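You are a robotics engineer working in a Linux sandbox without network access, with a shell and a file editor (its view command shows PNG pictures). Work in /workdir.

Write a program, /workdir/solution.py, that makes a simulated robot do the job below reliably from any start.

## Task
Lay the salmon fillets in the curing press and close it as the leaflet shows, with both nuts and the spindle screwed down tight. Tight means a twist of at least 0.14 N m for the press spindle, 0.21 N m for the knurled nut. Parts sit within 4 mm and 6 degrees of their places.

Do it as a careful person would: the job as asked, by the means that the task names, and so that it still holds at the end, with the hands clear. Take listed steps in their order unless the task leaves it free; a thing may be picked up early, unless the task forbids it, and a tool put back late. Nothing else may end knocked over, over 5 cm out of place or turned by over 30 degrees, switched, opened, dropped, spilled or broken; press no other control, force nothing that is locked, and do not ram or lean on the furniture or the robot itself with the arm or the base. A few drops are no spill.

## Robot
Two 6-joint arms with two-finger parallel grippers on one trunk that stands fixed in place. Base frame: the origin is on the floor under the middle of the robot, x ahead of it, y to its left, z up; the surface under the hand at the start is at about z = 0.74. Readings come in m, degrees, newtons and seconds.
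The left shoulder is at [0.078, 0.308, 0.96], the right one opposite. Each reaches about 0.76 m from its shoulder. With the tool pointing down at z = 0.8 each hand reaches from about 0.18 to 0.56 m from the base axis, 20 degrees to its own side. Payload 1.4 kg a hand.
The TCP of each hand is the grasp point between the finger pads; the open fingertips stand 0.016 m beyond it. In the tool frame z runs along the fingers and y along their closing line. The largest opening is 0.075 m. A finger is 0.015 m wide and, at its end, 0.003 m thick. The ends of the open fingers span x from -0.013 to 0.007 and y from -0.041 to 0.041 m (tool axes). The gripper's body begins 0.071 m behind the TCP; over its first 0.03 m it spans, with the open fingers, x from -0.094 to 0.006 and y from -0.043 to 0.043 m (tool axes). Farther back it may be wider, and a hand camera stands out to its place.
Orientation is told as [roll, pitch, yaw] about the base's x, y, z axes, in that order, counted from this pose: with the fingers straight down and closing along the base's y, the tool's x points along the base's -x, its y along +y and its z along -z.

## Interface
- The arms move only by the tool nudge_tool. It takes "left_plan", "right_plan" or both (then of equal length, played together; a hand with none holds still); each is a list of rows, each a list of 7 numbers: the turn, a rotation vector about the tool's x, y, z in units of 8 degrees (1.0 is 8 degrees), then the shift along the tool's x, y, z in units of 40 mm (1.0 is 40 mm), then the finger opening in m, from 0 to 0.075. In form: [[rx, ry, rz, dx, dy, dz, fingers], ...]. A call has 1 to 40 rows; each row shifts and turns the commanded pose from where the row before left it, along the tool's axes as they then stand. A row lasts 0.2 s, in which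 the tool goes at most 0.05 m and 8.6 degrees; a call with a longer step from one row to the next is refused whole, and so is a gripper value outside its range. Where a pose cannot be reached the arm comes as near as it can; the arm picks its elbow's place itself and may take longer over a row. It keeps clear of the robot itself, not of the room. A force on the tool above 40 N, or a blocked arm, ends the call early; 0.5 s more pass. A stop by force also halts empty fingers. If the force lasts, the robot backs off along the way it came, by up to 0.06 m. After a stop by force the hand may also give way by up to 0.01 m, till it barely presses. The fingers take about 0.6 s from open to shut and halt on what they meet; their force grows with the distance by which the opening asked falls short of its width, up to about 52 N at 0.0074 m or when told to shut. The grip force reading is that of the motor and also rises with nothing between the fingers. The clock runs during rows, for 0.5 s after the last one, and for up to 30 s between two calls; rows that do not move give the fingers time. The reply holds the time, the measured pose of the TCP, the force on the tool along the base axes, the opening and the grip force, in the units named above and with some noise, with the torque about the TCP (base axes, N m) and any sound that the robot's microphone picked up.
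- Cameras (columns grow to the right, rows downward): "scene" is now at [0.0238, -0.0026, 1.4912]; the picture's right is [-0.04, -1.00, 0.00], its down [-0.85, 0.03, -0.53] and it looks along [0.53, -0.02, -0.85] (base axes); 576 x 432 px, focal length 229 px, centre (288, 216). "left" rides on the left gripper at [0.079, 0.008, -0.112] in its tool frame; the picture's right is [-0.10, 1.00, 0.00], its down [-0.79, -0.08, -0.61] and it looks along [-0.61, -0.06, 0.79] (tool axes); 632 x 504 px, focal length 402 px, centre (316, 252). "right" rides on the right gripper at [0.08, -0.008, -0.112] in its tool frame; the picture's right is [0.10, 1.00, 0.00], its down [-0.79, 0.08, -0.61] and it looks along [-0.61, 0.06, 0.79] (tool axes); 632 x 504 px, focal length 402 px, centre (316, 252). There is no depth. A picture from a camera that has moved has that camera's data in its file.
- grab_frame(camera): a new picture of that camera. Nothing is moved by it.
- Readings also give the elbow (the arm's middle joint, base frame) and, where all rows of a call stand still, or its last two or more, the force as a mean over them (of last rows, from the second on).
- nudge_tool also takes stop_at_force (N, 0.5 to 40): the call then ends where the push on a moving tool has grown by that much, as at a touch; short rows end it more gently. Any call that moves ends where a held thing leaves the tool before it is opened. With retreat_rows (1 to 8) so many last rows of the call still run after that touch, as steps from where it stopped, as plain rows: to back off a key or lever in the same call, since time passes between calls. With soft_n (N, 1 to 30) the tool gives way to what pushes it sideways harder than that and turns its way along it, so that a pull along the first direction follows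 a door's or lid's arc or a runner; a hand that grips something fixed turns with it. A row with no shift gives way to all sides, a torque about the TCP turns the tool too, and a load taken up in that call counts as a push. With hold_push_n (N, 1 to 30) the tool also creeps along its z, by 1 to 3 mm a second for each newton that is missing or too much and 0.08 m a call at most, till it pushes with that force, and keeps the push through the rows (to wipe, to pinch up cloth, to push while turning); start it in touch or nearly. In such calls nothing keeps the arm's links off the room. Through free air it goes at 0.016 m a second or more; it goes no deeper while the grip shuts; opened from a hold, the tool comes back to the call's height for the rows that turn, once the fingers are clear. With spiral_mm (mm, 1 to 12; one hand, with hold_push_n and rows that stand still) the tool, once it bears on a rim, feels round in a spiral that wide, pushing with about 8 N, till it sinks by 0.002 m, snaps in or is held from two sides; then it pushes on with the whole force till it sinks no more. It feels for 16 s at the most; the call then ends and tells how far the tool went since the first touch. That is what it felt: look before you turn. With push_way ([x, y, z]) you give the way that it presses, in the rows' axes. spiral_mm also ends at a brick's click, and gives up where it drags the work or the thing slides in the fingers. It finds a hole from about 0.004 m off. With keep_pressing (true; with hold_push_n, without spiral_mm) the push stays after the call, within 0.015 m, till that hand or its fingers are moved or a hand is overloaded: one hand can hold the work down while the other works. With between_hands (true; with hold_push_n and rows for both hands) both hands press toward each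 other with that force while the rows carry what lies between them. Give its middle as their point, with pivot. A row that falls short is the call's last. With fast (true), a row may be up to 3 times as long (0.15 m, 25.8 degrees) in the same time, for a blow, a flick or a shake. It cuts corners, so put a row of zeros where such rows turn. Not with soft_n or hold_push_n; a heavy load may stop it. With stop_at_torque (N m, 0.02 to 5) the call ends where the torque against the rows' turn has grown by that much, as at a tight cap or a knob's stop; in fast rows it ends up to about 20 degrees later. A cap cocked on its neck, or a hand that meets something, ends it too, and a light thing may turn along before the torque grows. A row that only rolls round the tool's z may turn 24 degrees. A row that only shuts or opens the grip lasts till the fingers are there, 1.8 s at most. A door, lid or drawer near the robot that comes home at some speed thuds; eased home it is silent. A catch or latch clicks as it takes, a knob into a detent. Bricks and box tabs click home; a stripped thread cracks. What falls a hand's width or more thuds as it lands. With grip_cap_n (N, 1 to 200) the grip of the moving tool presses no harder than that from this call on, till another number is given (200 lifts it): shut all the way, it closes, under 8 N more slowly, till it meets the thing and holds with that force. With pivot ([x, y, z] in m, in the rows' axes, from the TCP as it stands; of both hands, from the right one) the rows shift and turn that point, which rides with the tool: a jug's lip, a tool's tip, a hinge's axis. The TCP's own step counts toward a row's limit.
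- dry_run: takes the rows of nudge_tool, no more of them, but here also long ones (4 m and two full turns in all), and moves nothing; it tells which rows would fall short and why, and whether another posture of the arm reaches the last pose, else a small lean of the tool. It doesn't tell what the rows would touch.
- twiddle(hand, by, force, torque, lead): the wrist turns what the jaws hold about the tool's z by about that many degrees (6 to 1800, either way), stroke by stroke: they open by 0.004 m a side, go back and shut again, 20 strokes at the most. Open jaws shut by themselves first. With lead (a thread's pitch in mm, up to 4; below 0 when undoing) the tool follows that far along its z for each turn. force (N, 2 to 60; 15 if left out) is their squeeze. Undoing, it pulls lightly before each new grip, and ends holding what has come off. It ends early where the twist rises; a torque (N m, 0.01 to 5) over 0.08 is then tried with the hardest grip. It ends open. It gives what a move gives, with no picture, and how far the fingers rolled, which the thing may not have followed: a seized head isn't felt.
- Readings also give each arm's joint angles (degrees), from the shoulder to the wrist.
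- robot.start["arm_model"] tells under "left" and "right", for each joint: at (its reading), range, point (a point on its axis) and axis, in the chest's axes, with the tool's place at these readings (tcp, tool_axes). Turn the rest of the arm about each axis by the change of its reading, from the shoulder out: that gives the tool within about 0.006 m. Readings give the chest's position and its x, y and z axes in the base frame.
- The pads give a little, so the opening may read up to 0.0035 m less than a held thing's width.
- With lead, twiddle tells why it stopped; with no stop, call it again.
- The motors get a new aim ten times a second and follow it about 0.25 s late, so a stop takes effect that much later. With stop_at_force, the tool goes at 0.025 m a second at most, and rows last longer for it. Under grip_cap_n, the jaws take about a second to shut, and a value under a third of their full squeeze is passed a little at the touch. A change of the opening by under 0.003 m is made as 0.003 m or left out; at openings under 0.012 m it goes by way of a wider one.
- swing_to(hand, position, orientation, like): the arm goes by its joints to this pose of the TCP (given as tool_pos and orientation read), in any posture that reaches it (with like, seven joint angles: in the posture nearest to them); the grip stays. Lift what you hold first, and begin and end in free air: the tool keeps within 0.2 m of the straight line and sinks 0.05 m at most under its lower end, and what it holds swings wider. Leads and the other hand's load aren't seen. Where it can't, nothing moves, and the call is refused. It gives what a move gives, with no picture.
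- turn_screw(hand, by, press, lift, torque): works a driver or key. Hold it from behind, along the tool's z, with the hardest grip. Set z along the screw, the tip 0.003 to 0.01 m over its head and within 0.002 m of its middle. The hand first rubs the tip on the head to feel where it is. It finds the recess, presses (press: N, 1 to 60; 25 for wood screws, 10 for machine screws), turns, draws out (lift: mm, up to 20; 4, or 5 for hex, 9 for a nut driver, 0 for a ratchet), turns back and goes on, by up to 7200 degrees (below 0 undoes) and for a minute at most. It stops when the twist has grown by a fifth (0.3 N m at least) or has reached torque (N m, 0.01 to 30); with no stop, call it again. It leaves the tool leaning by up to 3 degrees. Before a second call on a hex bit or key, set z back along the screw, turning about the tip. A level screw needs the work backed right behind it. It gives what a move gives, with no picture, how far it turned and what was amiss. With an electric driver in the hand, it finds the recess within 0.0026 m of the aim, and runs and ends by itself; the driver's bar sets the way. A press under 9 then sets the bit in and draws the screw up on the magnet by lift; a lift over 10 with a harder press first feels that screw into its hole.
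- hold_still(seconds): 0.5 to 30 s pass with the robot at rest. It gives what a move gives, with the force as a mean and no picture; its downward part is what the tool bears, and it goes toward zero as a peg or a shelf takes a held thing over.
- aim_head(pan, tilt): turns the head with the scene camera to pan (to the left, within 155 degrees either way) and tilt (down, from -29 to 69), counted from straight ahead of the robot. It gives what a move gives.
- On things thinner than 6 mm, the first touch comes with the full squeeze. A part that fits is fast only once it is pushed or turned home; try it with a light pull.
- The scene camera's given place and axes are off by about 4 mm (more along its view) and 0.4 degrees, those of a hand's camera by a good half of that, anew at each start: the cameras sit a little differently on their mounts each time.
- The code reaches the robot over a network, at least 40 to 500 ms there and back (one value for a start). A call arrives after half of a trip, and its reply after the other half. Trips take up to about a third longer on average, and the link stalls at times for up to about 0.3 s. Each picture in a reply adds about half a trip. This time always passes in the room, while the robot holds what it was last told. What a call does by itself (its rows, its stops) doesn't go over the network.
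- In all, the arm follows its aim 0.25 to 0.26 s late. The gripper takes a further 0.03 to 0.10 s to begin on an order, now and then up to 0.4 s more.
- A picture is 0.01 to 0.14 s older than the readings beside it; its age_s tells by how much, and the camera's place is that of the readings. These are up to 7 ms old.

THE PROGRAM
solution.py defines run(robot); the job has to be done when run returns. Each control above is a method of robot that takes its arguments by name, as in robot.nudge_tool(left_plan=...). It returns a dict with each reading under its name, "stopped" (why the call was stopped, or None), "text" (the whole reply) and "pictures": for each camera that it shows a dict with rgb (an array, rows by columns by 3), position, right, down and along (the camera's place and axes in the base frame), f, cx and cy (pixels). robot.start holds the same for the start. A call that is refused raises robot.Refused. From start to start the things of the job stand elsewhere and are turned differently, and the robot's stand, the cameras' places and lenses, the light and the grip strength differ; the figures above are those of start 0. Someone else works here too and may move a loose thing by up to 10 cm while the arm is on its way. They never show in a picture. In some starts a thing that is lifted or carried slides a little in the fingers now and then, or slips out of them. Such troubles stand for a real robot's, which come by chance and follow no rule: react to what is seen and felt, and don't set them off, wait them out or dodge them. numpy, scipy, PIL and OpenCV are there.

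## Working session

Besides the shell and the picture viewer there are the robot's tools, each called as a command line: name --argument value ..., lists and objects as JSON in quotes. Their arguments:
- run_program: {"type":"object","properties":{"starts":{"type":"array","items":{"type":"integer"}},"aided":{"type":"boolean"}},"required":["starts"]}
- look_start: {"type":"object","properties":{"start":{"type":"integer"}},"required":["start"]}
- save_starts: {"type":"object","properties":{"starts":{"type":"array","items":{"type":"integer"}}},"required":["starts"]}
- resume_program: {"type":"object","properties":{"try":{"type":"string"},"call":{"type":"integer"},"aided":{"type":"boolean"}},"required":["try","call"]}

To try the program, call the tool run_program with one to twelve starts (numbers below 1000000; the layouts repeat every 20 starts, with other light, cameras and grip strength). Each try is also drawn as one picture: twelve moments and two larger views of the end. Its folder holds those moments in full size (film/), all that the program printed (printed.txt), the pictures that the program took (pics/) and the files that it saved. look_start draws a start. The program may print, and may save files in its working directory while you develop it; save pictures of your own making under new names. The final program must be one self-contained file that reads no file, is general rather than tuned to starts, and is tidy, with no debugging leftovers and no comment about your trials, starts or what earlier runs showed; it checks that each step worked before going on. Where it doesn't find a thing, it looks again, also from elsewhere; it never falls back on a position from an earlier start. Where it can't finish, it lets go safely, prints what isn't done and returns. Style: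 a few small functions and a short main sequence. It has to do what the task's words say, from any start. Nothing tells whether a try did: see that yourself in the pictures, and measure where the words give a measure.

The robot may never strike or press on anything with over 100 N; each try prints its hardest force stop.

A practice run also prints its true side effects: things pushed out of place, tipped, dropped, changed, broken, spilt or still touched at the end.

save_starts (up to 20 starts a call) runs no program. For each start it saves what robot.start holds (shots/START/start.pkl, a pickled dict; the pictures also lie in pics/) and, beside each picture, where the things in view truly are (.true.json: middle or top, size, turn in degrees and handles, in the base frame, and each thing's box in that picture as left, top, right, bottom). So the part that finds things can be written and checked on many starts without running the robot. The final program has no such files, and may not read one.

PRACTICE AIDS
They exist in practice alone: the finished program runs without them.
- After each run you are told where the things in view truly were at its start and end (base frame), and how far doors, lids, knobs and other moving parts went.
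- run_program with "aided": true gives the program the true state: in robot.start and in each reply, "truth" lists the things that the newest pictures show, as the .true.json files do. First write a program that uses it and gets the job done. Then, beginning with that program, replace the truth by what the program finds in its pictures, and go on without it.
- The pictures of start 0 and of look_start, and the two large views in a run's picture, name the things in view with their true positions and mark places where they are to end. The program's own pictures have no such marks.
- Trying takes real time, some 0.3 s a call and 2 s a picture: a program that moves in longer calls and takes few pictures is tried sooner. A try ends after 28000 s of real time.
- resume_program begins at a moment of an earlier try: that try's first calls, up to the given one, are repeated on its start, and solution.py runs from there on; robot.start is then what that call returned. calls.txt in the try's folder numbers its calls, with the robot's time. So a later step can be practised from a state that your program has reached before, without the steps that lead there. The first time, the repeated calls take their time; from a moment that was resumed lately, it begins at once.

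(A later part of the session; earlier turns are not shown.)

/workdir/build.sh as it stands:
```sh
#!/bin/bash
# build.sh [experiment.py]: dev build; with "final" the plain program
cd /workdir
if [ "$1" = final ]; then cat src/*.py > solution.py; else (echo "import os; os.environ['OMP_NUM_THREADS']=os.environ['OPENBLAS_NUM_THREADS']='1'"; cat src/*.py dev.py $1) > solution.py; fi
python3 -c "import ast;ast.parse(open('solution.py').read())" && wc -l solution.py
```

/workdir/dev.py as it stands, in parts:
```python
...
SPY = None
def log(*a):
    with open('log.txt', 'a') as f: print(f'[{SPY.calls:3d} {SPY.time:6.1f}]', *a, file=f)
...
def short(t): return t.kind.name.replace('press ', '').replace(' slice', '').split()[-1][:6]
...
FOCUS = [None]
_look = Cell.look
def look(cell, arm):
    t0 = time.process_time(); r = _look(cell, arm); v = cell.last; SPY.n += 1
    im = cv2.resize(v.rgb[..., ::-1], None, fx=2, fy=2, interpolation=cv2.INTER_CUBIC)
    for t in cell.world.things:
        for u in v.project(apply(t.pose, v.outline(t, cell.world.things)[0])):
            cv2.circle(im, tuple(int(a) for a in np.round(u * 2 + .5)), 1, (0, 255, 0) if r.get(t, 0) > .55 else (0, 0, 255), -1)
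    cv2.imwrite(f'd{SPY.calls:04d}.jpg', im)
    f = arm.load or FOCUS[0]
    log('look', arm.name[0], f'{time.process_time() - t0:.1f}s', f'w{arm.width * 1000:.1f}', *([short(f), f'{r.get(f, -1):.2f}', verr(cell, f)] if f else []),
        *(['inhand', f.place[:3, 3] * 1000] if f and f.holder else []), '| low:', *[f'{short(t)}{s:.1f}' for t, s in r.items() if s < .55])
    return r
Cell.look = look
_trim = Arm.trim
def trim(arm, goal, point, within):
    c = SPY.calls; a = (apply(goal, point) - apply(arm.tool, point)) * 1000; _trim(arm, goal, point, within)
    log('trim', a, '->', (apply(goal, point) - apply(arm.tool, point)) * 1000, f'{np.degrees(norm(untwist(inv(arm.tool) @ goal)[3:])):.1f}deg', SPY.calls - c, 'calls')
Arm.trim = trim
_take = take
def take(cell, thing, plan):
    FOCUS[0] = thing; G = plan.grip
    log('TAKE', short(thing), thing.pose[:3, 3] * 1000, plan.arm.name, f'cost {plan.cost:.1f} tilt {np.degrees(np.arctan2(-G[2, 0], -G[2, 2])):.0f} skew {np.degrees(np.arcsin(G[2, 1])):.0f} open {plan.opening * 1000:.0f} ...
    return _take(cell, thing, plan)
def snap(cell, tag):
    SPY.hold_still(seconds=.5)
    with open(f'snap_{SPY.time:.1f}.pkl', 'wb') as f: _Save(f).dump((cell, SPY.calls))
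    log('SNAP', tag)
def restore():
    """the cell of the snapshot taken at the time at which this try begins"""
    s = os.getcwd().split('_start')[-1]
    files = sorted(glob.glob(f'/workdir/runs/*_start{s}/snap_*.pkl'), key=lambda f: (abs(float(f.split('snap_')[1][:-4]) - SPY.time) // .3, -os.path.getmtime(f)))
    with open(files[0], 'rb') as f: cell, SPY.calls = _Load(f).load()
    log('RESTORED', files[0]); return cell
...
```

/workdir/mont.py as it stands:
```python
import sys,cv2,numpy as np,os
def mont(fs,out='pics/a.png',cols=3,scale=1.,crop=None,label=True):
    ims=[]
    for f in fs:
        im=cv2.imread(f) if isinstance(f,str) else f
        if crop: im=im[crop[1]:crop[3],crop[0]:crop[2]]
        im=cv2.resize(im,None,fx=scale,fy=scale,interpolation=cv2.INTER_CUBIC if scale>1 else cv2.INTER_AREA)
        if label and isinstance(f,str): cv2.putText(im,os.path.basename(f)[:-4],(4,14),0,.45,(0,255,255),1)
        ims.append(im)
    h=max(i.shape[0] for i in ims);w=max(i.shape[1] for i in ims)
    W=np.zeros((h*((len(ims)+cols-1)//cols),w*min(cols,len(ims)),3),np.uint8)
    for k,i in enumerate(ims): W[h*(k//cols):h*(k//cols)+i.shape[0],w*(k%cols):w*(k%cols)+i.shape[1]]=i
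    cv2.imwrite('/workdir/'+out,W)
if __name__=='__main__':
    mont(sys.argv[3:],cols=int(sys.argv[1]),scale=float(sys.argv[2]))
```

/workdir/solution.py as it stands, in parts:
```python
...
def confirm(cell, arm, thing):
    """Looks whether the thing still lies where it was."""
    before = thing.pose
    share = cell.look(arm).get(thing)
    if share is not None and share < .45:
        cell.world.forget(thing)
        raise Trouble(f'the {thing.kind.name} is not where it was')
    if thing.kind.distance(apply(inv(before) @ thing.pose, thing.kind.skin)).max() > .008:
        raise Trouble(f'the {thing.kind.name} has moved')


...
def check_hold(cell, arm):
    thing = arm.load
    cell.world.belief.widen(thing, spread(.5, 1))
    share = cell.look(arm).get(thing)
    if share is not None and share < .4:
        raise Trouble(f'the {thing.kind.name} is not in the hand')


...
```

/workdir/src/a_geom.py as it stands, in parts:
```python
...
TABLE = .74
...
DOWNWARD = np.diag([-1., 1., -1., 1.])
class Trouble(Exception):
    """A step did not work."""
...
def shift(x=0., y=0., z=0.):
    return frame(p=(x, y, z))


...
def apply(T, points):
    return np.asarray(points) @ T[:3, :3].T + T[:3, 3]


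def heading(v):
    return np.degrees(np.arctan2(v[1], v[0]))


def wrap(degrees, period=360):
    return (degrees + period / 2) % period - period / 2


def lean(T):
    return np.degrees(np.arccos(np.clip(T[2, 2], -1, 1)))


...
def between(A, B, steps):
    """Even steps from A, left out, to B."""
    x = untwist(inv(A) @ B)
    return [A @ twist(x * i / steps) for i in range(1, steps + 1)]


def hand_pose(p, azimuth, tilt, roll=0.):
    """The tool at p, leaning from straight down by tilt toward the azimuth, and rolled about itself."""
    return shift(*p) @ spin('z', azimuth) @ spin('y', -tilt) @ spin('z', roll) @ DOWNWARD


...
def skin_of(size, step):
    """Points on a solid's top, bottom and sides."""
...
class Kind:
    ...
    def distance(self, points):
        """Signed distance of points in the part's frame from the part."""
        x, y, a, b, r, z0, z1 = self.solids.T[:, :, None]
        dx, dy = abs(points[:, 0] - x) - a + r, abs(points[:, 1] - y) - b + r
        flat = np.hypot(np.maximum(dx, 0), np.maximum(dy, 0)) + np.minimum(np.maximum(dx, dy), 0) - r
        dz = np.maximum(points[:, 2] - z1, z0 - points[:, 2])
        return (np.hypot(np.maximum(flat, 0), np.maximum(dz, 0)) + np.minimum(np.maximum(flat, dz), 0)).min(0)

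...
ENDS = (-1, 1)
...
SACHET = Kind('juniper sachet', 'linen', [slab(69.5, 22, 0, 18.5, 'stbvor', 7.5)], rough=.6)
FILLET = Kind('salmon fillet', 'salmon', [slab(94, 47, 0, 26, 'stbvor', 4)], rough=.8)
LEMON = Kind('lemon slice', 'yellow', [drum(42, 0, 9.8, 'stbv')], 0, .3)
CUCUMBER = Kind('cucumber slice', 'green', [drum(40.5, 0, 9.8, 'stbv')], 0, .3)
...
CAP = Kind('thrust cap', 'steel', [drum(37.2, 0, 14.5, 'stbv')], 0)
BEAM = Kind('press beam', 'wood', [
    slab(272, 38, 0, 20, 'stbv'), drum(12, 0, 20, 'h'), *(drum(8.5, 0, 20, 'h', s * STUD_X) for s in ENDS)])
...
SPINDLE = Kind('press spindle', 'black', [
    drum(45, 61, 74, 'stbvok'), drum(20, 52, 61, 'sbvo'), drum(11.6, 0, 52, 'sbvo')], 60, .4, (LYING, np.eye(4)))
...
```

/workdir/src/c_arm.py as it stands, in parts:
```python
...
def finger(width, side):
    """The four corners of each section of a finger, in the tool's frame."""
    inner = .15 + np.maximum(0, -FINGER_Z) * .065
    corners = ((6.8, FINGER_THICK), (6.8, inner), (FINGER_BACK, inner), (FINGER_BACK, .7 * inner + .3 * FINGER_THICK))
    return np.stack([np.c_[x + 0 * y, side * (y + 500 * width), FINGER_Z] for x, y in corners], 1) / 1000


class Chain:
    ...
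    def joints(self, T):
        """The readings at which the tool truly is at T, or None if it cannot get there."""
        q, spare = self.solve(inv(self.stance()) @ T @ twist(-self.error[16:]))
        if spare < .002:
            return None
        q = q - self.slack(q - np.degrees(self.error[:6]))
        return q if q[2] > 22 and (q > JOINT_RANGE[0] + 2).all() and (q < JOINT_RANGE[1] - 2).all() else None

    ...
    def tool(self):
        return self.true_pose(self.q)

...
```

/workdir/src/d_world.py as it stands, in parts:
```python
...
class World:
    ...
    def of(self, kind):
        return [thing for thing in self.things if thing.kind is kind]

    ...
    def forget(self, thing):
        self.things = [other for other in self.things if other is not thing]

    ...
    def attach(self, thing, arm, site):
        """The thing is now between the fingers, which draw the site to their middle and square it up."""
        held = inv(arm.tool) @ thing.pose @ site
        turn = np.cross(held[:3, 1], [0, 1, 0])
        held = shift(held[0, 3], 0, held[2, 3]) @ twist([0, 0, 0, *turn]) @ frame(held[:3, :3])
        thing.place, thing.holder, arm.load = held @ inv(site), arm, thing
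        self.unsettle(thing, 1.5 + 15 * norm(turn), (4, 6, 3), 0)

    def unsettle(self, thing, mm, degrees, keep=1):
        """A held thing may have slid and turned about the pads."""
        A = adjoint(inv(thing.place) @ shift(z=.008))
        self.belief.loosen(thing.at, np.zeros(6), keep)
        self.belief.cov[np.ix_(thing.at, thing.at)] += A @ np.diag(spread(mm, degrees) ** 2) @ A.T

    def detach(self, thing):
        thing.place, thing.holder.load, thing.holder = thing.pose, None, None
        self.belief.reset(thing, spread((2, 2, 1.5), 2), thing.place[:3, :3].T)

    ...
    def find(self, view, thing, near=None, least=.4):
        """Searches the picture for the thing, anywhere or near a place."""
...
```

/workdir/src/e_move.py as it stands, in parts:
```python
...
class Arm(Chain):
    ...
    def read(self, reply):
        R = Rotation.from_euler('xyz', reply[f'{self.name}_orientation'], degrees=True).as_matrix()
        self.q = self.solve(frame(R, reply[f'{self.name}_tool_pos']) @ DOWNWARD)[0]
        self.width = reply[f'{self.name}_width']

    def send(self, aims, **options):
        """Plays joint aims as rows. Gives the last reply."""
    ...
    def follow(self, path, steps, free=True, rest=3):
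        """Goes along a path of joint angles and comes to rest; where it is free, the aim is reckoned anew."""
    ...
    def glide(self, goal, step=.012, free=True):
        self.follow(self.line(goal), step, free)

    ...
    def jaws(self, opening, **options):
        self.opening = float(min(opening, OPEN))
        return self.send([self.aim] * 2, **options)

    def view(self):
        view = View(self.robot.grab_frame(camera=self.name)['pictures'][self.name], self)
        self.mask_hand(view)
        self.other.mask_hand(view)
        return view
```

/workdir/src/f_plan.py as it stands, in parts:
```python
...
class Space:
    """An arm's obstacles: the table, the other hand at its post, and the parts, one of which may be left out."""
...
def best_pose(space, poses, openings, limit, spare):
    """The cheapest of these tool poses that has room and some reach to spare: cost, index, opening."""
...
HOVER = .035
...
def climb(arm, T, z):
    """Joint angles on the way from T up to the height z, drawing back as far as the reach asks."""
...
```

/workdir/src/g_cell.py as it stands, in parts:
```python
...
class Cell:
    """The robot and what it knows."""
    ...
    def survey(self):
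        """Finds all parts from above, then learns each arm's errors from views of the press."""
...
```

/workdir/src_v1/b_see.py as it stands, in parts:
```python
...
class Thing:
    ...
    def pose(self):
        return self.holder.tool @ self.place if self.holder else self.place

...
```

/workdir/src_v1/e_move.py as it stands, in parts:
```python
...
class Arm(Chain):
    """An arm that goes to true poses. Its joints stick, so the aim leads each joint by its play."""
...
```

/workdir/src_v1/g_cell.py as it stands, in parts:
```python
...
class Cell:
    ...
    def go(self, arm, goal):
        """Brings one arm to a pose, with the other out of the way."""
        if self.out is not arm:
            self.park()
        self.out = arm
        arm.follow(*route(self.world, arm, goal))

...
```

View /workdir/pics/a.png

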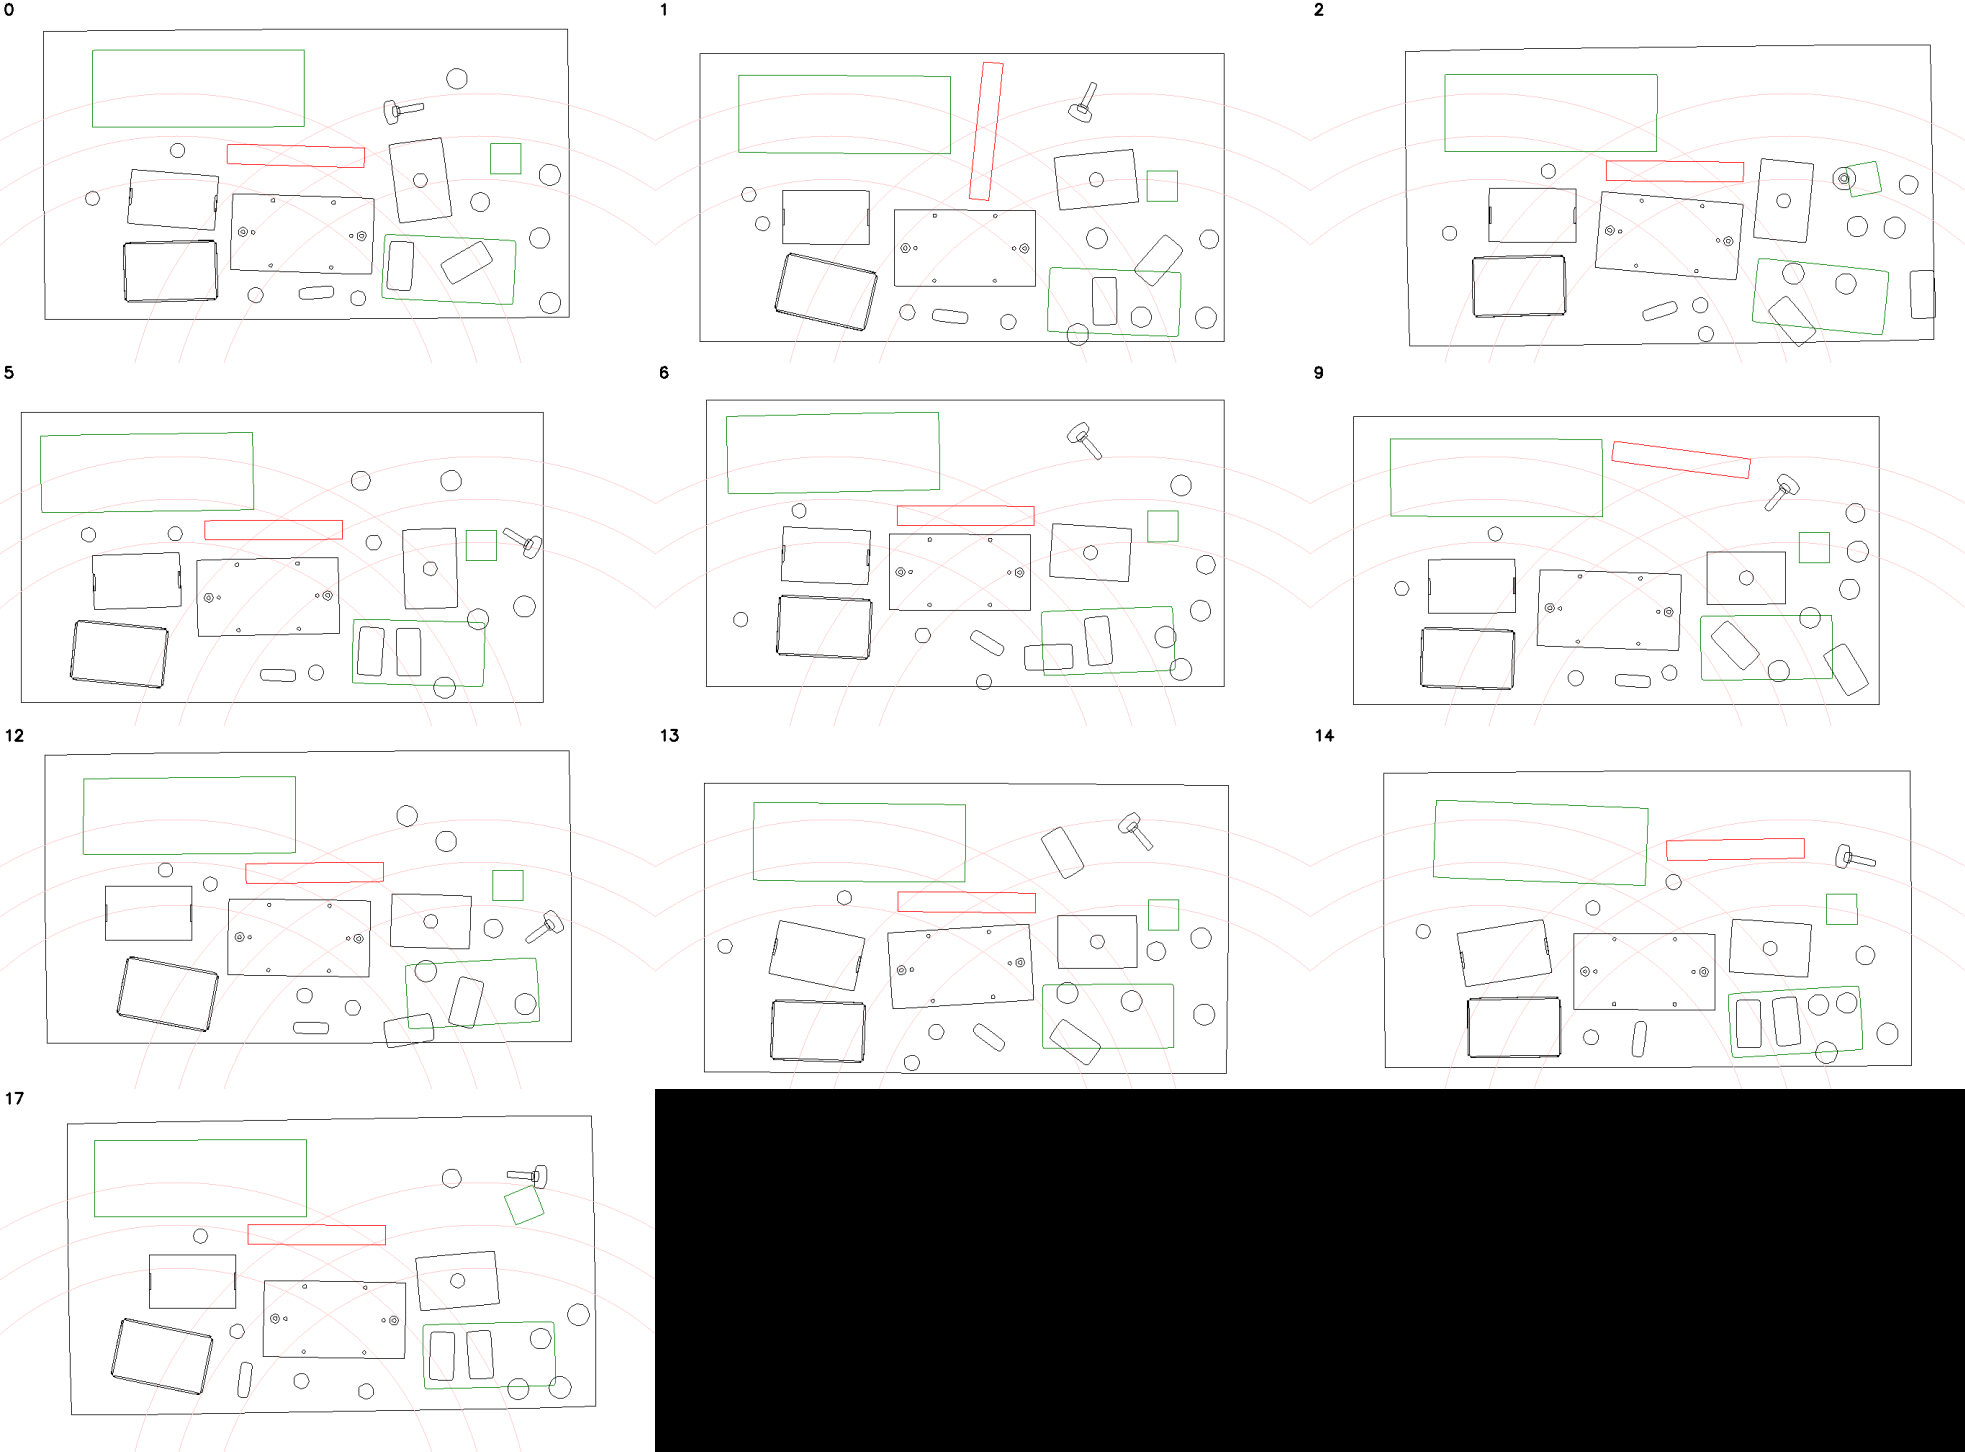

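```bash
cd /workdir && cat > src/h_skill.py <<'E'


# ---------------------------------------------------------------- taking and putting

SQUEEZE = {FILLET: 5, LEMON: 4, CUCUMBER: 4, SACHET: 5}
CLOSED_TIPS = np.vstack([finger(0, side)[0] for side in ENDS])
CROSS = np.array([[1, 0, 0], [-1, 0, 0], [0, 1, 0], [0, -1, 0]])
FINGERTIPS = [0, 0, .01] + .025 * CROSS


def confirm(cell, arm, thing):
    """Looks whether the thing still lies where it was."""
    before = thing.pose
    share = cell.look(arm, thing).get(thing)
    if share is not None and share < .45:
        cell.world.forget(thing)
        raise Trouble(f'the {thing.kind.name} is not where it was')
    if thing.kind.distance(apply(inv(before) @ thing.pose, thing.kind.skin)).max() > .008:
        raise Trouble(f'the {thing.kind.name} has moved')


def take(cell, thing, plan):
    arm, grip = plan.arm, plan.grip
    arm.opening = plan.opening
    cell.go(arm, shift(z=.02) @ thing.pose @ grip.tool)
    confirm(cell, arm, thing)
    arm.trim(shift(z=.02) @ thing.pose @ grip.tool, FINGERTIPS, .002)
    arm.glide(thing.pose @ grip.tool)
    confirm(cell, arm, thing)
    arm.trim(thing.pose @ grip.tool, FINGERTIPS, .0012)
    lifted = climb(arm, arm.tool, arm.tool[2, 3] + HOVER)
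    arm.jaws(0, grip_cap_n=SQUEEZE.get(thing.kind, 200))
    cell.world.attach(thing, arm, grip.site)
    arm.follow(lifted, .012)
    check_hold(cell, arm)


def check_hold(cell, arm, witness=False):
    thing = arm.load
    cell.world.unsettle(thing, .5, 1)
    shares = [cell.look(eye).get(thing) for eye in (arm.other, arm)[not witness:]]
    if max([share for share in shares if share is not None], default=1) < .4:
        raise Trouble(f'the {thing.kind.name} is not in the hand')


def align(cell, arm, goal, within):
    """Brings the load to a pose, which is reckoned anew after each look."""
    thing = arm.load
    points = CROSS * np.maximum(thing.kind.box[1], .025)
    for _ in range(3):
        check_hold(cell, arm, True)
        miss = norm(arm.miss(goal(), apply(thing.place, points)), axis=1).max()
        arm.trim(goal(), apply(thing.place, points), within)
        if miss < within + .002:
            return


def release(cell, arm):
    thing = arm.load
    cell.world.detach(thing)
    arm.jaws(arm.width + .008)
    arm.follow(climb(arm, arm.tool, arm.tool[2, 3] + HOVER), .012)
    cell.look(arm, thing)


def put(cell, arm, seat, entry):
    thing = arm.load

    def goal(z):
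        return shift(z=z) @ cell.base.pose @ seat @ inv(thing.place)
    cell.go(arm, goal(entry + .02))
    align(cell, arm, lambda: goal(entry + .02), .003)
    for z in sorted({entry + .004, .004}, reverse=True):
        arm.glide(goal(z))
        align(cell, arm, lambda: goal(z), .001)
    arm.glide(goal(-.002), .005, free=False)
    check_hold(cell, arm, True)
    release(cell, arm)
    cell.look(arm.other)


def touches(arm, point):
    """Tool poses that set the closed fingertips on a point."""
    for tilt, roll, aside in itertools.product((10, 25, 35, 45, 52, 57, 61, 65), (0, -45, 45, -90, 90), (0, -25, 25)):
        T = hand_pose((0, 0, 0), heading(point - arm.shoulder) + aside, tilt, roll)
        tips = apply(T, CLOSED_TIPS)
        yield shift(*point - tips[tips[:, 2] < tips[:, 2].min() + .0005].mean(0)) @ T
E
python3 - <<'E'
s=open('/workdir/dev.py').read()
s=s.replace("def look(cell, arm):\n    t0 = time.process_time(); r = _look(cell, arm)","def look(cell, arm, sought=None):\n    t0 = time.process_time(); r = _look(cell, arm, sought)")
s=s.replace("f = arm.load or FOCUS[0]","f = arm.load or arm.other.load or sought or FOCUS[0]")
a=s.index("_trim = Arm.trim"); b=s.index("def snap(")
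s=s[:a]+'''_trim = Arm.trim
def trim(arm, goal, points, within):
    m = lambda: f"{arm.miss(goal, points).mean(0) * 1000 * [1, 1, 2]}{norm(arm.miss(goal, points), axis=1).max() * 1000:.1f}"
    c = SPY.calls; a = m(); _trim(arm, goal, points, within)
    if SPY.calls > c: log('trim', a, '->', m(), SPY.calls - c, 'calls')
Arm.trim = trim
_take = take
def take(cell, thing, plan):
    FOCUS[0] = thing; G = inv(plan.grip.site) @ plan.grip.tool
    log('TAKE', short(thing), thing.pose[:3, 3] * 1000, plan.arm.name, f'cost {plan.grip.cost:.1f} tilt {np.degrees(np.arctan2(-G[2, 0], -G[2, 2])):.0f} skew {np.degrees(np.arcsin(G[2, 1])):.0f} swing {np.degrees(np.arcsin(G[0, 1])):.0f} open {plan.opening * 1000:.0f} at', plan.grip.site[:3, 3] * 1000)
    return _take(cell, thing, plan)
def force(arm): return np.array(SPY.reply[arm.name + '_force'])
'''+s[b:]
open('/workdir/dev.py','w').write(s)
E
cat > x3.py <<'E'
def pull(cell,t,spot,way,depths):
    arm=cell.arms[1]; w=cell.world; FOCUS[0]=t
    for depth in depths:
        p=spot(t); poses=list(touches(arm,p))
        c,k,_=best_pose(Space(w,arm,t),poses,[0],99,(.002,.01))
        if k is None: log('no touch',short(t),p*1000); return
        G=inv(t.pose)@poses[k]; arm.opening=0
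        log('PULL',short(t),'depth',depth,'cost',round(c,1),'tilt',lean(poses[k]@DOWNWARD).round(),'q',arm.joints(poses[k]))
        cell.go(arm,shift(z=.012)@poses[k]); cell.look(arm,t)
        arm.trim(shift(z=.004)@t.pose@G,FINGERTIPS,.0015); cell.look(arm,t); arm.trim(shift(z=.004)@t.pose@G,FINGERTIPS,.0015)
        T=t.pose@G; before=t.pose; f0=force(arm)
        arm.glide(shift(z=-depth/1000)@T,.005,False); log('  down f',f0,force(arm),'z',(arm.tool-T)[:3,3]*1000)
        for i in (1,2):
            E=shift(*way(t)*i/2)@shift(z=-depth/1000)@T
            path=[arm.joints(X) for X in between(shift(*way(t)*(i-1)/2)@shift(z=-depth/1000)@T,E,4)]
            arm.q=arm.joints(shift(*way(t)*(i-1)/2)@shift(z=-depth/1000)@T)
            arm.follow(path,.005,False); log('  pull f',force(arm),'z',(arm.tool-T)[:3,3]*1000)
        cv2.imwrite(f'p{SPY.calls:04d}.jpg',arm.view().rgb[...,::-1])
        arm.glide(shift(z=.02)@arm.tool); v=arm.view(); w.find(v,t,t.pose[:3,3]); cell.look(arm,t)
        d=(t.pose-before)[:3,3]; log('  MOVED',d*1000,'turn',round(wrap(heading(t.pose[:3,0])-heading(before[:3,0]),180)))
        if norm(d)>.02: return
def experiment(robot):
    cell=Cell(robot); cell.survey(); w=cell.world; snap(cell,'survey'); arm=cell.arms[1]
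    inward=lambda t: (arm.shoulder-t.pose[:3,3])*[1,1,0]/norm((arm.shoulder-t.pose[:3,3])[:2])
    for t in list(w.things):
        if t.kind in (CUCUMBER,LEMON,CAP,FILLET) and norm((arm.shoulder-t.pose[:3,3])[:2])>.66:
            pull(cell,t,lambda t:apply(t.pose,[0,0,t.kind.height])+inward(t)*.008,lambda t:inward(t)*.04,(1,2.5,4.5))
    t=w.of(SPINDLE)[0]
    def top(t):
        P=apply(t.pose,skin_of(t.kind.body,.003)); p=apply(t.pose,[0,0,.0675]); p[2]=P[:,2].max()-.002; return p
    if lean(t.pose)>45: pull(cell,t,top,lambda t:inward(t)*.03,(2,5))
    t=w.of(BEAM)[0]
    pull(cell,t,lambda t:min((apply(t.pose,[s*.105,0,.02]) for s in ENDS),key=lambda p:p[1]),lambda t:-t.pose[:3,0]*np.sign(t.pose[1,0])*.03,(2,4,7,12))
    # stiffness on the beam
    for tilt in (40,):
        T=hand_pose(apply(t.pose,[-.09*np.sign(t.pose[1,0]),0,.02+.016+.004]),15,tilt); cell.go(arm,T); q0=arm.aim
        for z in (0,2,4,6,8,10,12,14,16,12,8,4,0):
            q=arm.joints(shift(z=-z/1000)@T)-arm.joints(T)+q0; arm.send([q]*4); log('stiff',z,force(arm),(arm.tool-T)[:3,3]*1000)
E
./build.sh x3.py
```

```text
1362 solution.py
```

run_program --starts '[0,3]' --aided true

```text
start 0: the program ran to its end; ended at 259 s after 155 calls; force stops 0; side effects: cure beam is still touched; picture: runs/010_start0/film.png
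truly, at the start (base frame, m): press base middle [0.483, 0.052, 0.822], turned -92.0 degrees; curing dish middle [0.41, 0.313, 0.758], turned -88.0 degrees; drain rack middle [0.551, 0.307, 0.769], turned -94.0 degrees; salmon fillet middle [0.419, -0.144, 0.761], turned -96.0 degrees; lemon slice middle [0.6, -0.437, 0.745], turned -83.0 degrees; cucumber slice middle [0.79, -0.255, 0.745], turned 90.0 degrees; salmon fillet middle [0.426, -0.273, 0.761], turned -150.0 degrees; lemon slice middle [0.347, -0.438, 0.745], turned 117.0 degrees; cucumber slice middle [0.475, -0.418, 0.745], turned 26.0 degrees; juniper sachet middle [0.367, 0.023, 0.749], turned -174.0 degrees; press plate middle [0.589, -0.182, 0.753], turned -172.0 degrees; press beam middle [0.637, 0.065, 0.75], turned -92.0 degrees; collar middle [0.554, 0.467, 0.744], turned 6.0 degrees; collar middle [0.649, 0.298, 0.744], turned -110.0 degrees; press spindle middle [0.728, -0.151, 0.756], turned -171.0 degrees; knurled nut middle [0.362, 0.144, 0.748], turned 136.0 degrees
truly, at the end (base frame, m): press base middle [0.483, 0.052, 0.822], turned -92.0 degrees; curing dish middle [0.41, 0.313, 0.758], turned -88.0 degrees; drain rack middle [0.551, 0.307, 0.769], turned -94.0 degrees; salmon fillet middle [0.419, -0.144, 0.761], turned -96.0 degrees; lemon slice middle [0.6, -0.437, 0.745], turned -83.0 degrees; cucumber slice middle [0.759, -0.258, 0.745], turned 90.0 degrees; lemon slice middle [0.347, -0.438, 0.745], turned 117.0 degrees; cucumber slice middle [0.475, -0.418, 0.745], turned 26.0 degrees; juniper sachet middle [0.367, 0.023, 0.749], turned -174.0 degrees; press plate middle [0.589, -0.182, 0.753], turned -172.0 degrees; press beam middle [0.645, 0.059, 0.75], turned -86.0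 degrees; collar middle [0.649, 0.298, 0.744], turned -110.0 degrees; press spindle middle [0.702, -0.172, 0.756], turned 64.0 degrees; knurled nut middle [0.362, 0.144, 0.748], turned 136.0 degrees; knurled nut middle [0.356, -0.058, 0.748], turned 17.0 degrees; leaflet middle [0.792, 0.258, 0.873], turned -90.0 degrees

start 3: the program ran to its end; ended at 49 s after 20 calls; force stops 0; side effects: none; picture: runs/010_start3/film.png
truly, at the start (base frame, m): press base middle [0.517, 0.053, 0.822], turned -79.0 degrees; curing dish middle [0.435, 0.352, 0.758], turned -92.0 degrees; drain rack middle [0.568, 0.343, 0.769], turned -90.0 degrees; salmon fillet middle [0.743, -0.125, 0.753], turned 132.0 degrees; lemon slice middle [0.458, -0.331, 0.753], turned 6.0 degrees; cucumber slice middle [0.469, -0.446, 0.745], turned -91.0 degrees; salmon fillet middle [0.403, -0.2, 0.761], turned 73.0 degrees; lemon slice middle [0.384, -0.429, 0.745], turned 82.0 degrees; cucumber slice middle [0.553, -0.355, 0.745], turned -49.0 degrees; juniper sachet middle [0.353, 0.006, 0.749], turned -57.0 degrees; press plate middle [0.579, -0.201, 0.753], turned -87.0 degrees; thrust cap middle [0.766, -0.368, 0.748], turned 156.0 degrees; press beam middle [0.652, 0.04, 0.75], turned -90.0 degrees; collar middle [0.664, 0.408, 0.744], turned -109.0 degrees; collar middle [0.666, 0.223, 0.744], turned -115.0 degrees; press spindle middle [0.615, -0.434, 0.756], turned 0.0 degrees
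truly, at the end (base frame, m): press base middle [0.517, 0.053, 0.822], turned -79.0 degrees; curing dish middle [0.435, 0.352, 0.758], turned -92.0 degrees; drain rack middle [0.568, 0.343, 0.769], turned -90.0 degrees; salmon fillet middle [0.743, -0.125, 0.753], turned 132.0 degrees; lemon slice middle [0.458, -0.331, 0.753], turned 6.0 degrees; cucumber slice middle [0.469, -0.446, 0.745], turned -91.0 degrees; salmon fillet middle [0.403, -0.2, 0.761], turned 73.0 degrees; lemon slice middle [0.384, -0.429, 0.745], turned 82.0 degrees; cucumber slice middle [0.553, -0.355, 0.745], turned -49.0 degrees; juniper sachet middle [0.353, 0.006, 0.749], turned -57.0 degrees; press plate middle [0.579, -0.201, 0.753], turned -87.0 degrees; thrust cap middle [0.766, -0.368, 0.748], turned 156.0 degrees; press beam middle [0.652, 0.04, 0.75], turned -90.0 degrees; collar middle [0.664, 0.408, 0.744], turned -109.0 degrees; collar middle [0.666, 0.223, 0.744], turned -115.0 degrees; press spindle middle [0.615, -0.434, 0.756], turned 0.0 degrees
le "solution.py", line 1347, in experiment
    cell=Cell(robot); cell.survey(); w=cell.world; snap(cell,'survey'); arm=cell.arms[1]
                      ~~~~~~~~~~~^^
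  File "solution.py", line 1143, in survey
    self.go(arm, viewpoint(arm, middle, .4, 15))
    ~~~~~~~^^^^^^^^^^^^^^^^^^^^^^^^^^^^^^^^^^^^^
  File "solution.py", line 1105, in go
    arm.follow(*route(self.world, arm, goal))
                ~~~~~^^^^^^^^^^^^^^^^^^^^^^^
  File "solution.py", line 1057, in route
    raise Trouble(f'the {arm.name} arm cannot reach that far')
<run_path>.Trouble: the right arm cannot reach that far
```

```bash
cd /workdir && tail -n +11 runs/010_start0/log.txt | cut -c1-170 | grep -v trim; python3 mont.py 3 .8 runs/010_start0/p0*.jpg
```

```text
[ 32   69.7] SNAP survey
[ 32   69.7] PULL cucumb depth 1 cost 0.2 tilt 57.0 q [  8.9  82.5  46.1  -7.1  95.2 -84.2]
[ 35   79.1] look r 0.1s w0.0 cucumb 0.84 err[1. 0. 1.] tilt 0/0 | low:
[ 40   85.3] look r 0.1s w0.0 cucumb 0.87 err[1. 0. 1.] tilt 0/0 | low:
[ 47   95.9]   down f [ 1.1  0.9 -2.2] [-2.4 -1.5  1.9] z [-0.   2.   0.7]
[ 48   98.2]   pull f [ 9.1  1.1 -4.2] z [-19.3   0.9   2.2]
[ 49  100.5]   pull f [ 6.8  1.2 -4.1] z [-40.4  -0.3   1. ]
[ 53  102.4] look r 0.1s w0.0 cucumb 0.94 err[ 1. -1.  1.] tilt 0/0 | low:
[ 53  102.4]   MOVED [-8.  -1.9  0. ] turn 2
[ 53  102.4] PULL cucumb depth 2.5 cost 0.2 tilt 57.0 q [  9.   78.2  54.1 -11.2  95.3 -83.8]
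[ 55  104.7] look r 0.1s w0.0 cucumb 0.89 err[ 0. -2.  1.] tilt 0/0 | low:
[ 59  109.7] look r 0.1s w0.0 cucumb 0.83 err[ 0. -1.  1.] tilt 0/0 | low:
[ 61  113.1]   down f [-10.2  -1.5   2.1] [ 0.3 -0.6  2.3] z [-0.2 -0.1 -1.5]
[ 62  115.4]   pull f [ 8.7  1.  -3.9] z [-18.8  -1.4  -0.2]
[ 63  117.7]   pull f [ 6.   0.4 -3.4] z [-41.7  -2.8  -4. ]
[ 67  119.6] look r 0.1s w0.0 cucumb 0.96 err[ 0. -2.  1.] tilt 0/0 | low:
[ 67  119.6]   MOVED [-23.3  -2.1  -0.1] turn 2
[ 67  119.6] PULL spindl depth 2 cost 0.0 tilt 52.0 q [15.  70.2 49.1  6.8 90.6  3.2]
[ 69  125.0] look r 3.1s w0.0 spindl 0.49 err[ 4. -2. -1.] tilt 75/74 | low: spindl0.5
[ 71  129.8] look r 3.5s w0.0 spindl 0.54 err[ 4. -2. -1.] tilt 75/74 | low: spindl0.5
[ 72  135.1]   down f [-9.7 -2.   1.4] [-6.4 -2.2  1.5] z [ 1.9  1.  -0.5]
[ 73  137.2]   pull f [ 8.7  2.4 -2.5] z [-14.   -3.   -3.8]
[ 74  139.2]   pull f [ 8.6  2.5 -1.8] z [-29.2  -4.8  -3.2]
[ 78  141.2] look r 0.2s w0.0 spindl 0.63 err[ 7.  1. -2.] tilt 72/73 | low:
[ 78  141.2]   MOVED [-6.6  1.4 -3.3] turn 32
[ 78  141.2] PULL spindl depth 5 cost 0.0 tilt 45.0 q [14.3 62.9 59.1 11.2 90.7  3.3]
[ 80  146.3] look r 3.0s w0.0 spindl 1.00 err[ 1. -2. -0.] tilt 72/73 | low:
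[ 84  154.3] look r 0.2s w0.0 spindl 0.70 err[ 2. -1.  0.] tilt 73/73 | low:
[ 85  156.4]   down f [ 6.8  1.6 -1.4] [-7.4 -2.1  2.5] z [4.2 2.3 0.1]
[ 86  158.4]   pull f [ 7.6  1.8 -2.8] z [-18.4  -3.6  -8.2]
[ 87  160.5]   pull f [ 7.5  1.5 -2.4] z [-32.7  -6.1  -8.2]
[ 91  162.5] look r 0.2s w0.0 spindl 0.83 err[ 5. -0. -1.] tilt 73/74 | low:
[ 91  162.5]   MOVED [ 6.2 -3.8 -0.5] turn -2
[ 91  162.5] PULL beam depth 2 cost 0.0 tilt 45.0 q [ 20.7  64.9  60.   12.2  70.5 -18.3]
[ 93  168.0] look r 0.2s w0.0 beam 0.96 err[ 1. -0. -0.] tilt 1/0 | low:
[ 95  170.1] look r 0.2s w0.0 beam 0.96 err[ 1.  0. -0.] tilt 1/0 | low:
[ 96  172.2]   down f [-9.8 -3.1  2.2] [-2.3 -1.2  0.1] z [2.2 1.4 2.2]
[ 97  174.3]   pull f [ 6.2  3.2 -2.9] z [  3.1 -14.6  -0.2]
[ 98  176.4]   pull f [ 7.4  2.5 -1.5] z [ -0.  -29.1  -1.1]
[102  178.3] look r 0.2s w0.0 beam 0.97 err[ 1.  1. -0.] tilt 1/0 | low:
[102  178.3]   MOVED [  0.2 -10.7   0. ] turn 0
[102  178.3] PULL beam depth 4 cost 0.0 tilt 45.0 q [ 19.7  63.6  62.6  10.5  70.6 -18.3]
[104  181.8] look r 0.2s w0.0 beam 0.95 err[ 1.  1. -0.] tilt 1/0 | low:
[106  184.1] look r 0.2s w0.0 beam 0.94 err[ 1.  2. -0.] tilt 1/0 | low:
[107  186.1]   down f [-8.4 -3.   1.9] [1.1 0.3 3.2] z [6.2 2.2 0.9]
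[108  188.2]   pull f [7.5 2.3 0.4] z [  6.9 -12.1   2.3]
[109  190.3]   pull f [ 6.5  2.3 -0.1] z [  6.9 -27.3   2. ]
[113  192.2] look r 2.8s w0.0 beam 0.95 err[1. 1. 0.] tilt 1/0 | low:
[113  192.2]   MOVED [0.7 0.8 0.1] turn 1
[113  192.2] PULL beam depth 7 cost 0.0 tilt 45.0 q [ 19.7  64.4  61.2  11.3  70.5 -18.3]
[115  198.2] look r 0.2s w0.0 beam 0.95 err[ 1.  1. -0.] tilt 1/0 | low:
[122  207.7] look r 0.2s w0.0 beam 0.77 err[ 2.  1. -0.] tilt 1/0 | low: plate0.5
[123  209.8]   down f [ 9.2  2.3 -0.7] [-0.4  0.9  4.2] z [ 6.7  2.1 -0. ]
[124  211.9]   pull f [8.2 2.2 0.1] z [  8.  -11.1   1.4]
[125  214.0]   pull f [ 7.4  2.2 -0.1] z [  8.3 -26.7   1.2]
[129  216.0] look r 0.2s w0.0 beam 0.70 err[ 2. 17. -0.] tilt 1/0 | low:
[129  216.0]   MOVED [ 1.2 16.3 -0.1] turn 0
[129  216.0] PULL beam depth 12 cost 0.0 tilt 45.0 q [ 21.1  66.7  56.5  13.5  70.6 -18.3]
[131  219.6] look r 0.2s w0.0 beam 0.79 err[ 2. 17. -1.] tilt 1/0 | low:
[134  223.1] look r 0.2s w0.0 beam 0.80 err[ 2. 17. -1.] tilt 1/0 | low:
[135  225.6]   down f [-1.2 -1.3  0.9] [0.2 0.9 5.7] z [12.5  3.9 -0.6]
[136  227.8]   pull f [7.7 3.2 2.6] z [12.4 -8.5  0.8]
[137  229.8]   pull f [7.5 1.4 2.9] z [ 11.3 -24.8   1. ]
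[141  231.8] look r 0.2s w0.0 beam 0.80 err[ 2. 15. -0.] tilt 1/0 | low:
[141  231.8]   MOVED [ 1.4 -1.   0.4] turn 1
[143  241.1] stiff 0 [-10.   -4.2   1.5] [0.7 0.4 1.3]
[144  242.7] stiff 2 [-0.1  0.   1.7] [1.2 0.9 1.4]
[145  244.1] stiff 4 [0.  0.  2.3] [ 1.4  0.9 -1.5]
[146  245.6] stiff 6 [6.3 3.9 3.5] [ 5.4  2.3 -2.1]
[147  247.1] stiff 8 [0.2 1.3 3. ] [ 5.   2.8 -2.4]
[148  248.5] stiff 10 [-7.9 -4.3  5.5] [ 5.4  2.  -3.2]
[149  250.0] stiff 12 [-7.1 -2.7  5.5] [ 7.7  3.5 -3.3]
[150  251.4] stiff 14 [-7.6 -2.9  6.4] [ 7.7  3.3 -3.5]
[151  252.9] stiff 16 [0.5 1.1 7. ] [ 9.3  4.4 -3.9]
[152  254.3] stiff 12 [-0.3 -0.2  5.3] [ 9.6  4.1 -3.1]
[153  255.8] stiff 8 [-5.  -1.7  1.6] [10.   3.9 -2.1]
[154  257.3] stiff 4 [-2.7 -1.7  0.4] [ 7.4  3.2 -1.5]
[155  258.7] stiff 0 [ 0.7 -0.3 -0.9] [ 7.   3.2 -0.4]
[155  258.7] END cpu 41
```

View /workdir/pics/a.png

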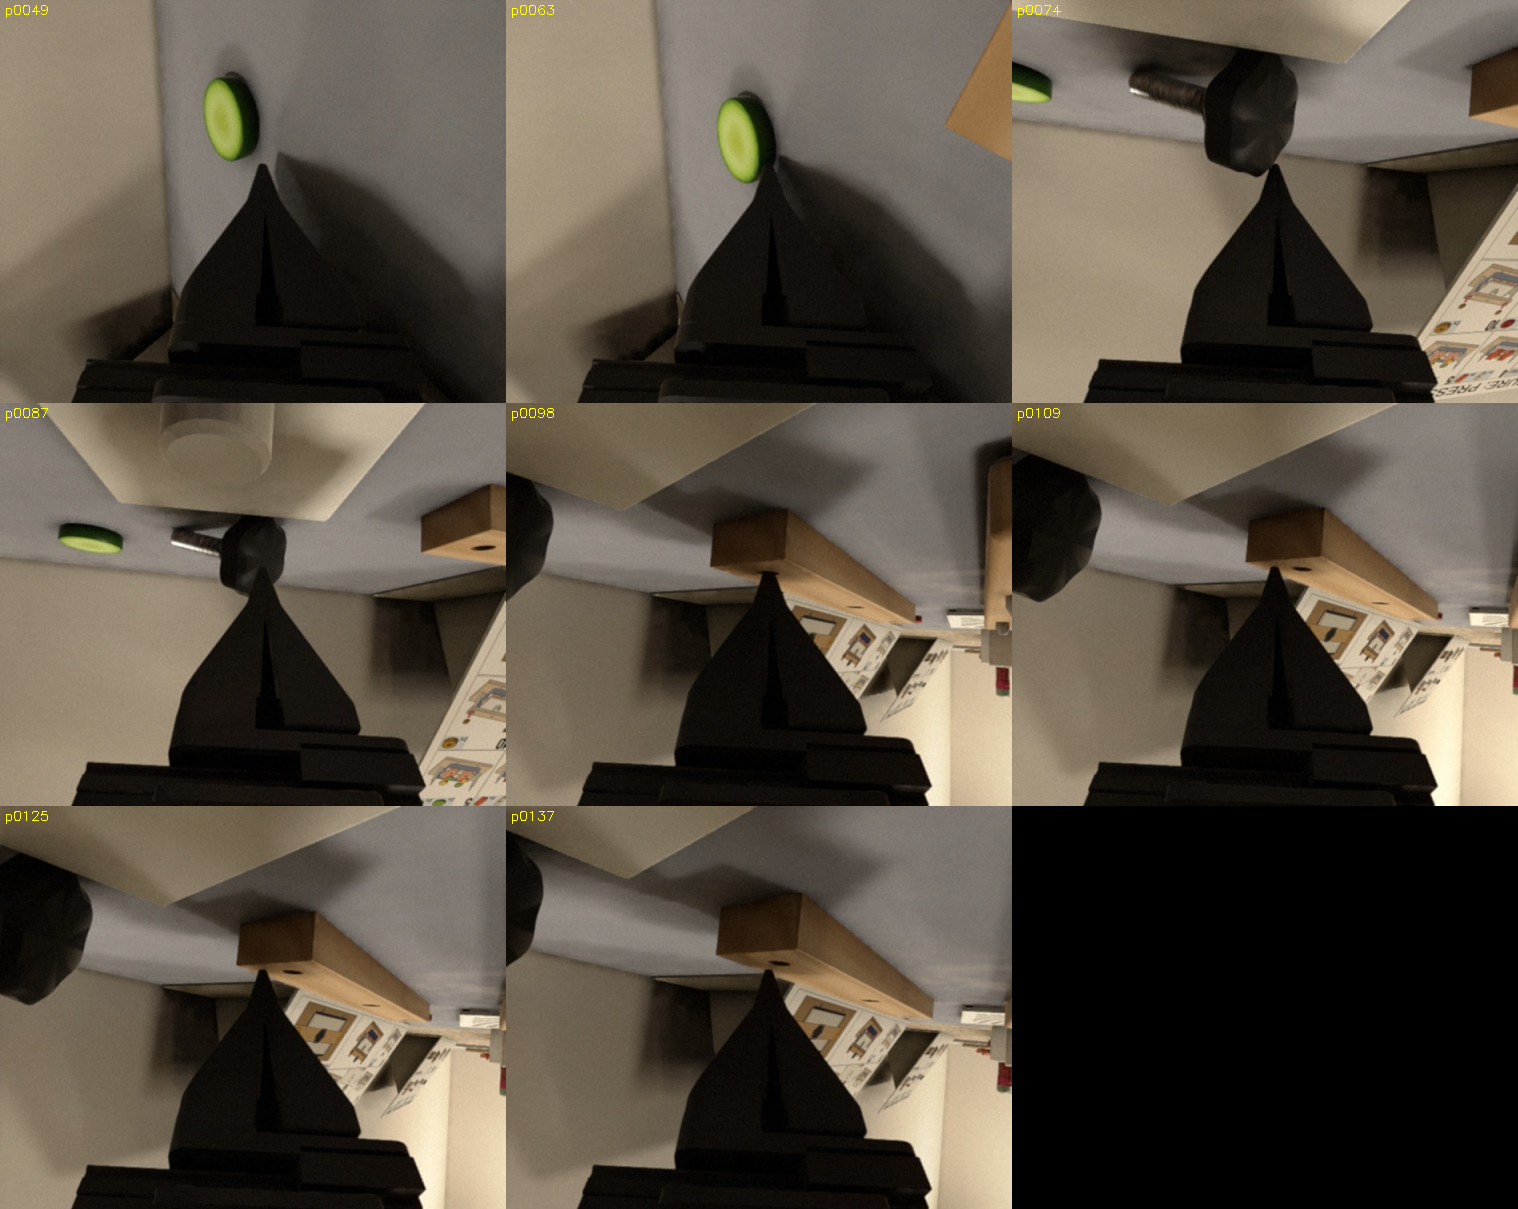

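```bash
cd /workdir && cat > x3.py <<'E'
def along(arm,poses,step=.005):
    arm.q=arm.joints(poses[0]); arm.follow([arm.joints(X) for A,B in zip(poses,poses[1:]) for X in between(A,B,4)],step,False)
def tip(arm): return apply(arm.tool,[0.0068,0,.016])*1000
def experiment(robot):
    cell=restore(); w=cell.world; arm=cell.arms[1]; arm.opening=0
    for tilt,roll in ((45,0),(57,-90)):
        T=hand_pose((.73,-.40,TABLE+.014),-9,tilt,roll); cell.go(arm,shift(z=.01)@T); cur=arm.tool
        for d in (-8,12,25):
            for y in (0,.03,-.02,.03):
                N=shift(0,y,-d/1000)@T; along(arm,[cur,N]); cur=N; log('fric',tilt,d,y,force(arm),(arm.tool-N)[:3,3]*1000,np.array(SPY.reply['right_wrist_torque'])*100)
        along(arm,[cur,shift(z=.03)@T]); arm.aim=arm.q
    t=w.of(BEAM)[0]; FOCUS[0]=t; s=-np.sign(t.pose[1,0])
    for x,depth,tilt in ((.118,10,35),(.09,25,35)):
        p=apply(t.pose,[s*x,0,.02]); T=hand_pose((0,0,0),heading(p-arm.shoulder),tilt); T=shift(*p-apply(T,[.0068,0,.016]))@T; G=inv(t.pose)@T
        cell.go(arm,shift(z=.012)@T); cell.look(arm,t)
        arm.trim(shift(z=.003)@t.pose@G,FINGERTIPS,.001); cell.look(arm,t); arm.trim(shift(z=.003)@t.pose@G,FINGERTIPS,.001)
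        T=t.pose@G; before=t.pose; D=shift(z=-depth/1000)@T; along(arm,[arm.tool,D]); log('down',force(arm),(arm.tool-T)[:3,3]*1000)
        cv2.imwrite(f'p{SPY.calls:04d}.jpg',arm.view().rgb[...,::-1])
        along(arm,[D,shift(-.005,-.035)@D]); log('pull',force(arm),(arm.tool-T)[:3,3]*1000)
        cv2.imwrite(f'p{SPY.calls:04d}.jpg',arm.view().rgb[...,::-1])
        along(arm,[shift(-.005,-.035)@D,shift(z=.02)@arm.tool]); v=arm.view(); w.find(v,t,t.pose[:3,3]); cell.look(arm,t)
        log('  MOVED',(t.pose-before)[:3,3]*1000)
E
./build.sh x3.py; sed -n 28,36p runs/010_start0/calls.txt | cut -c1-120
```

```text
1346 solution.py
28 63.6 s nudge_tool
29 63.8 s grab_frame
30 67.1 s nudge_tool
31 67.2 s grab_frame
32 69.7 s hold_still
33 74.4 s nudge_tool
34 79.1 s nudge_tool
35 79.2 s grab_frame
36 80.9 s nudge_tool
```

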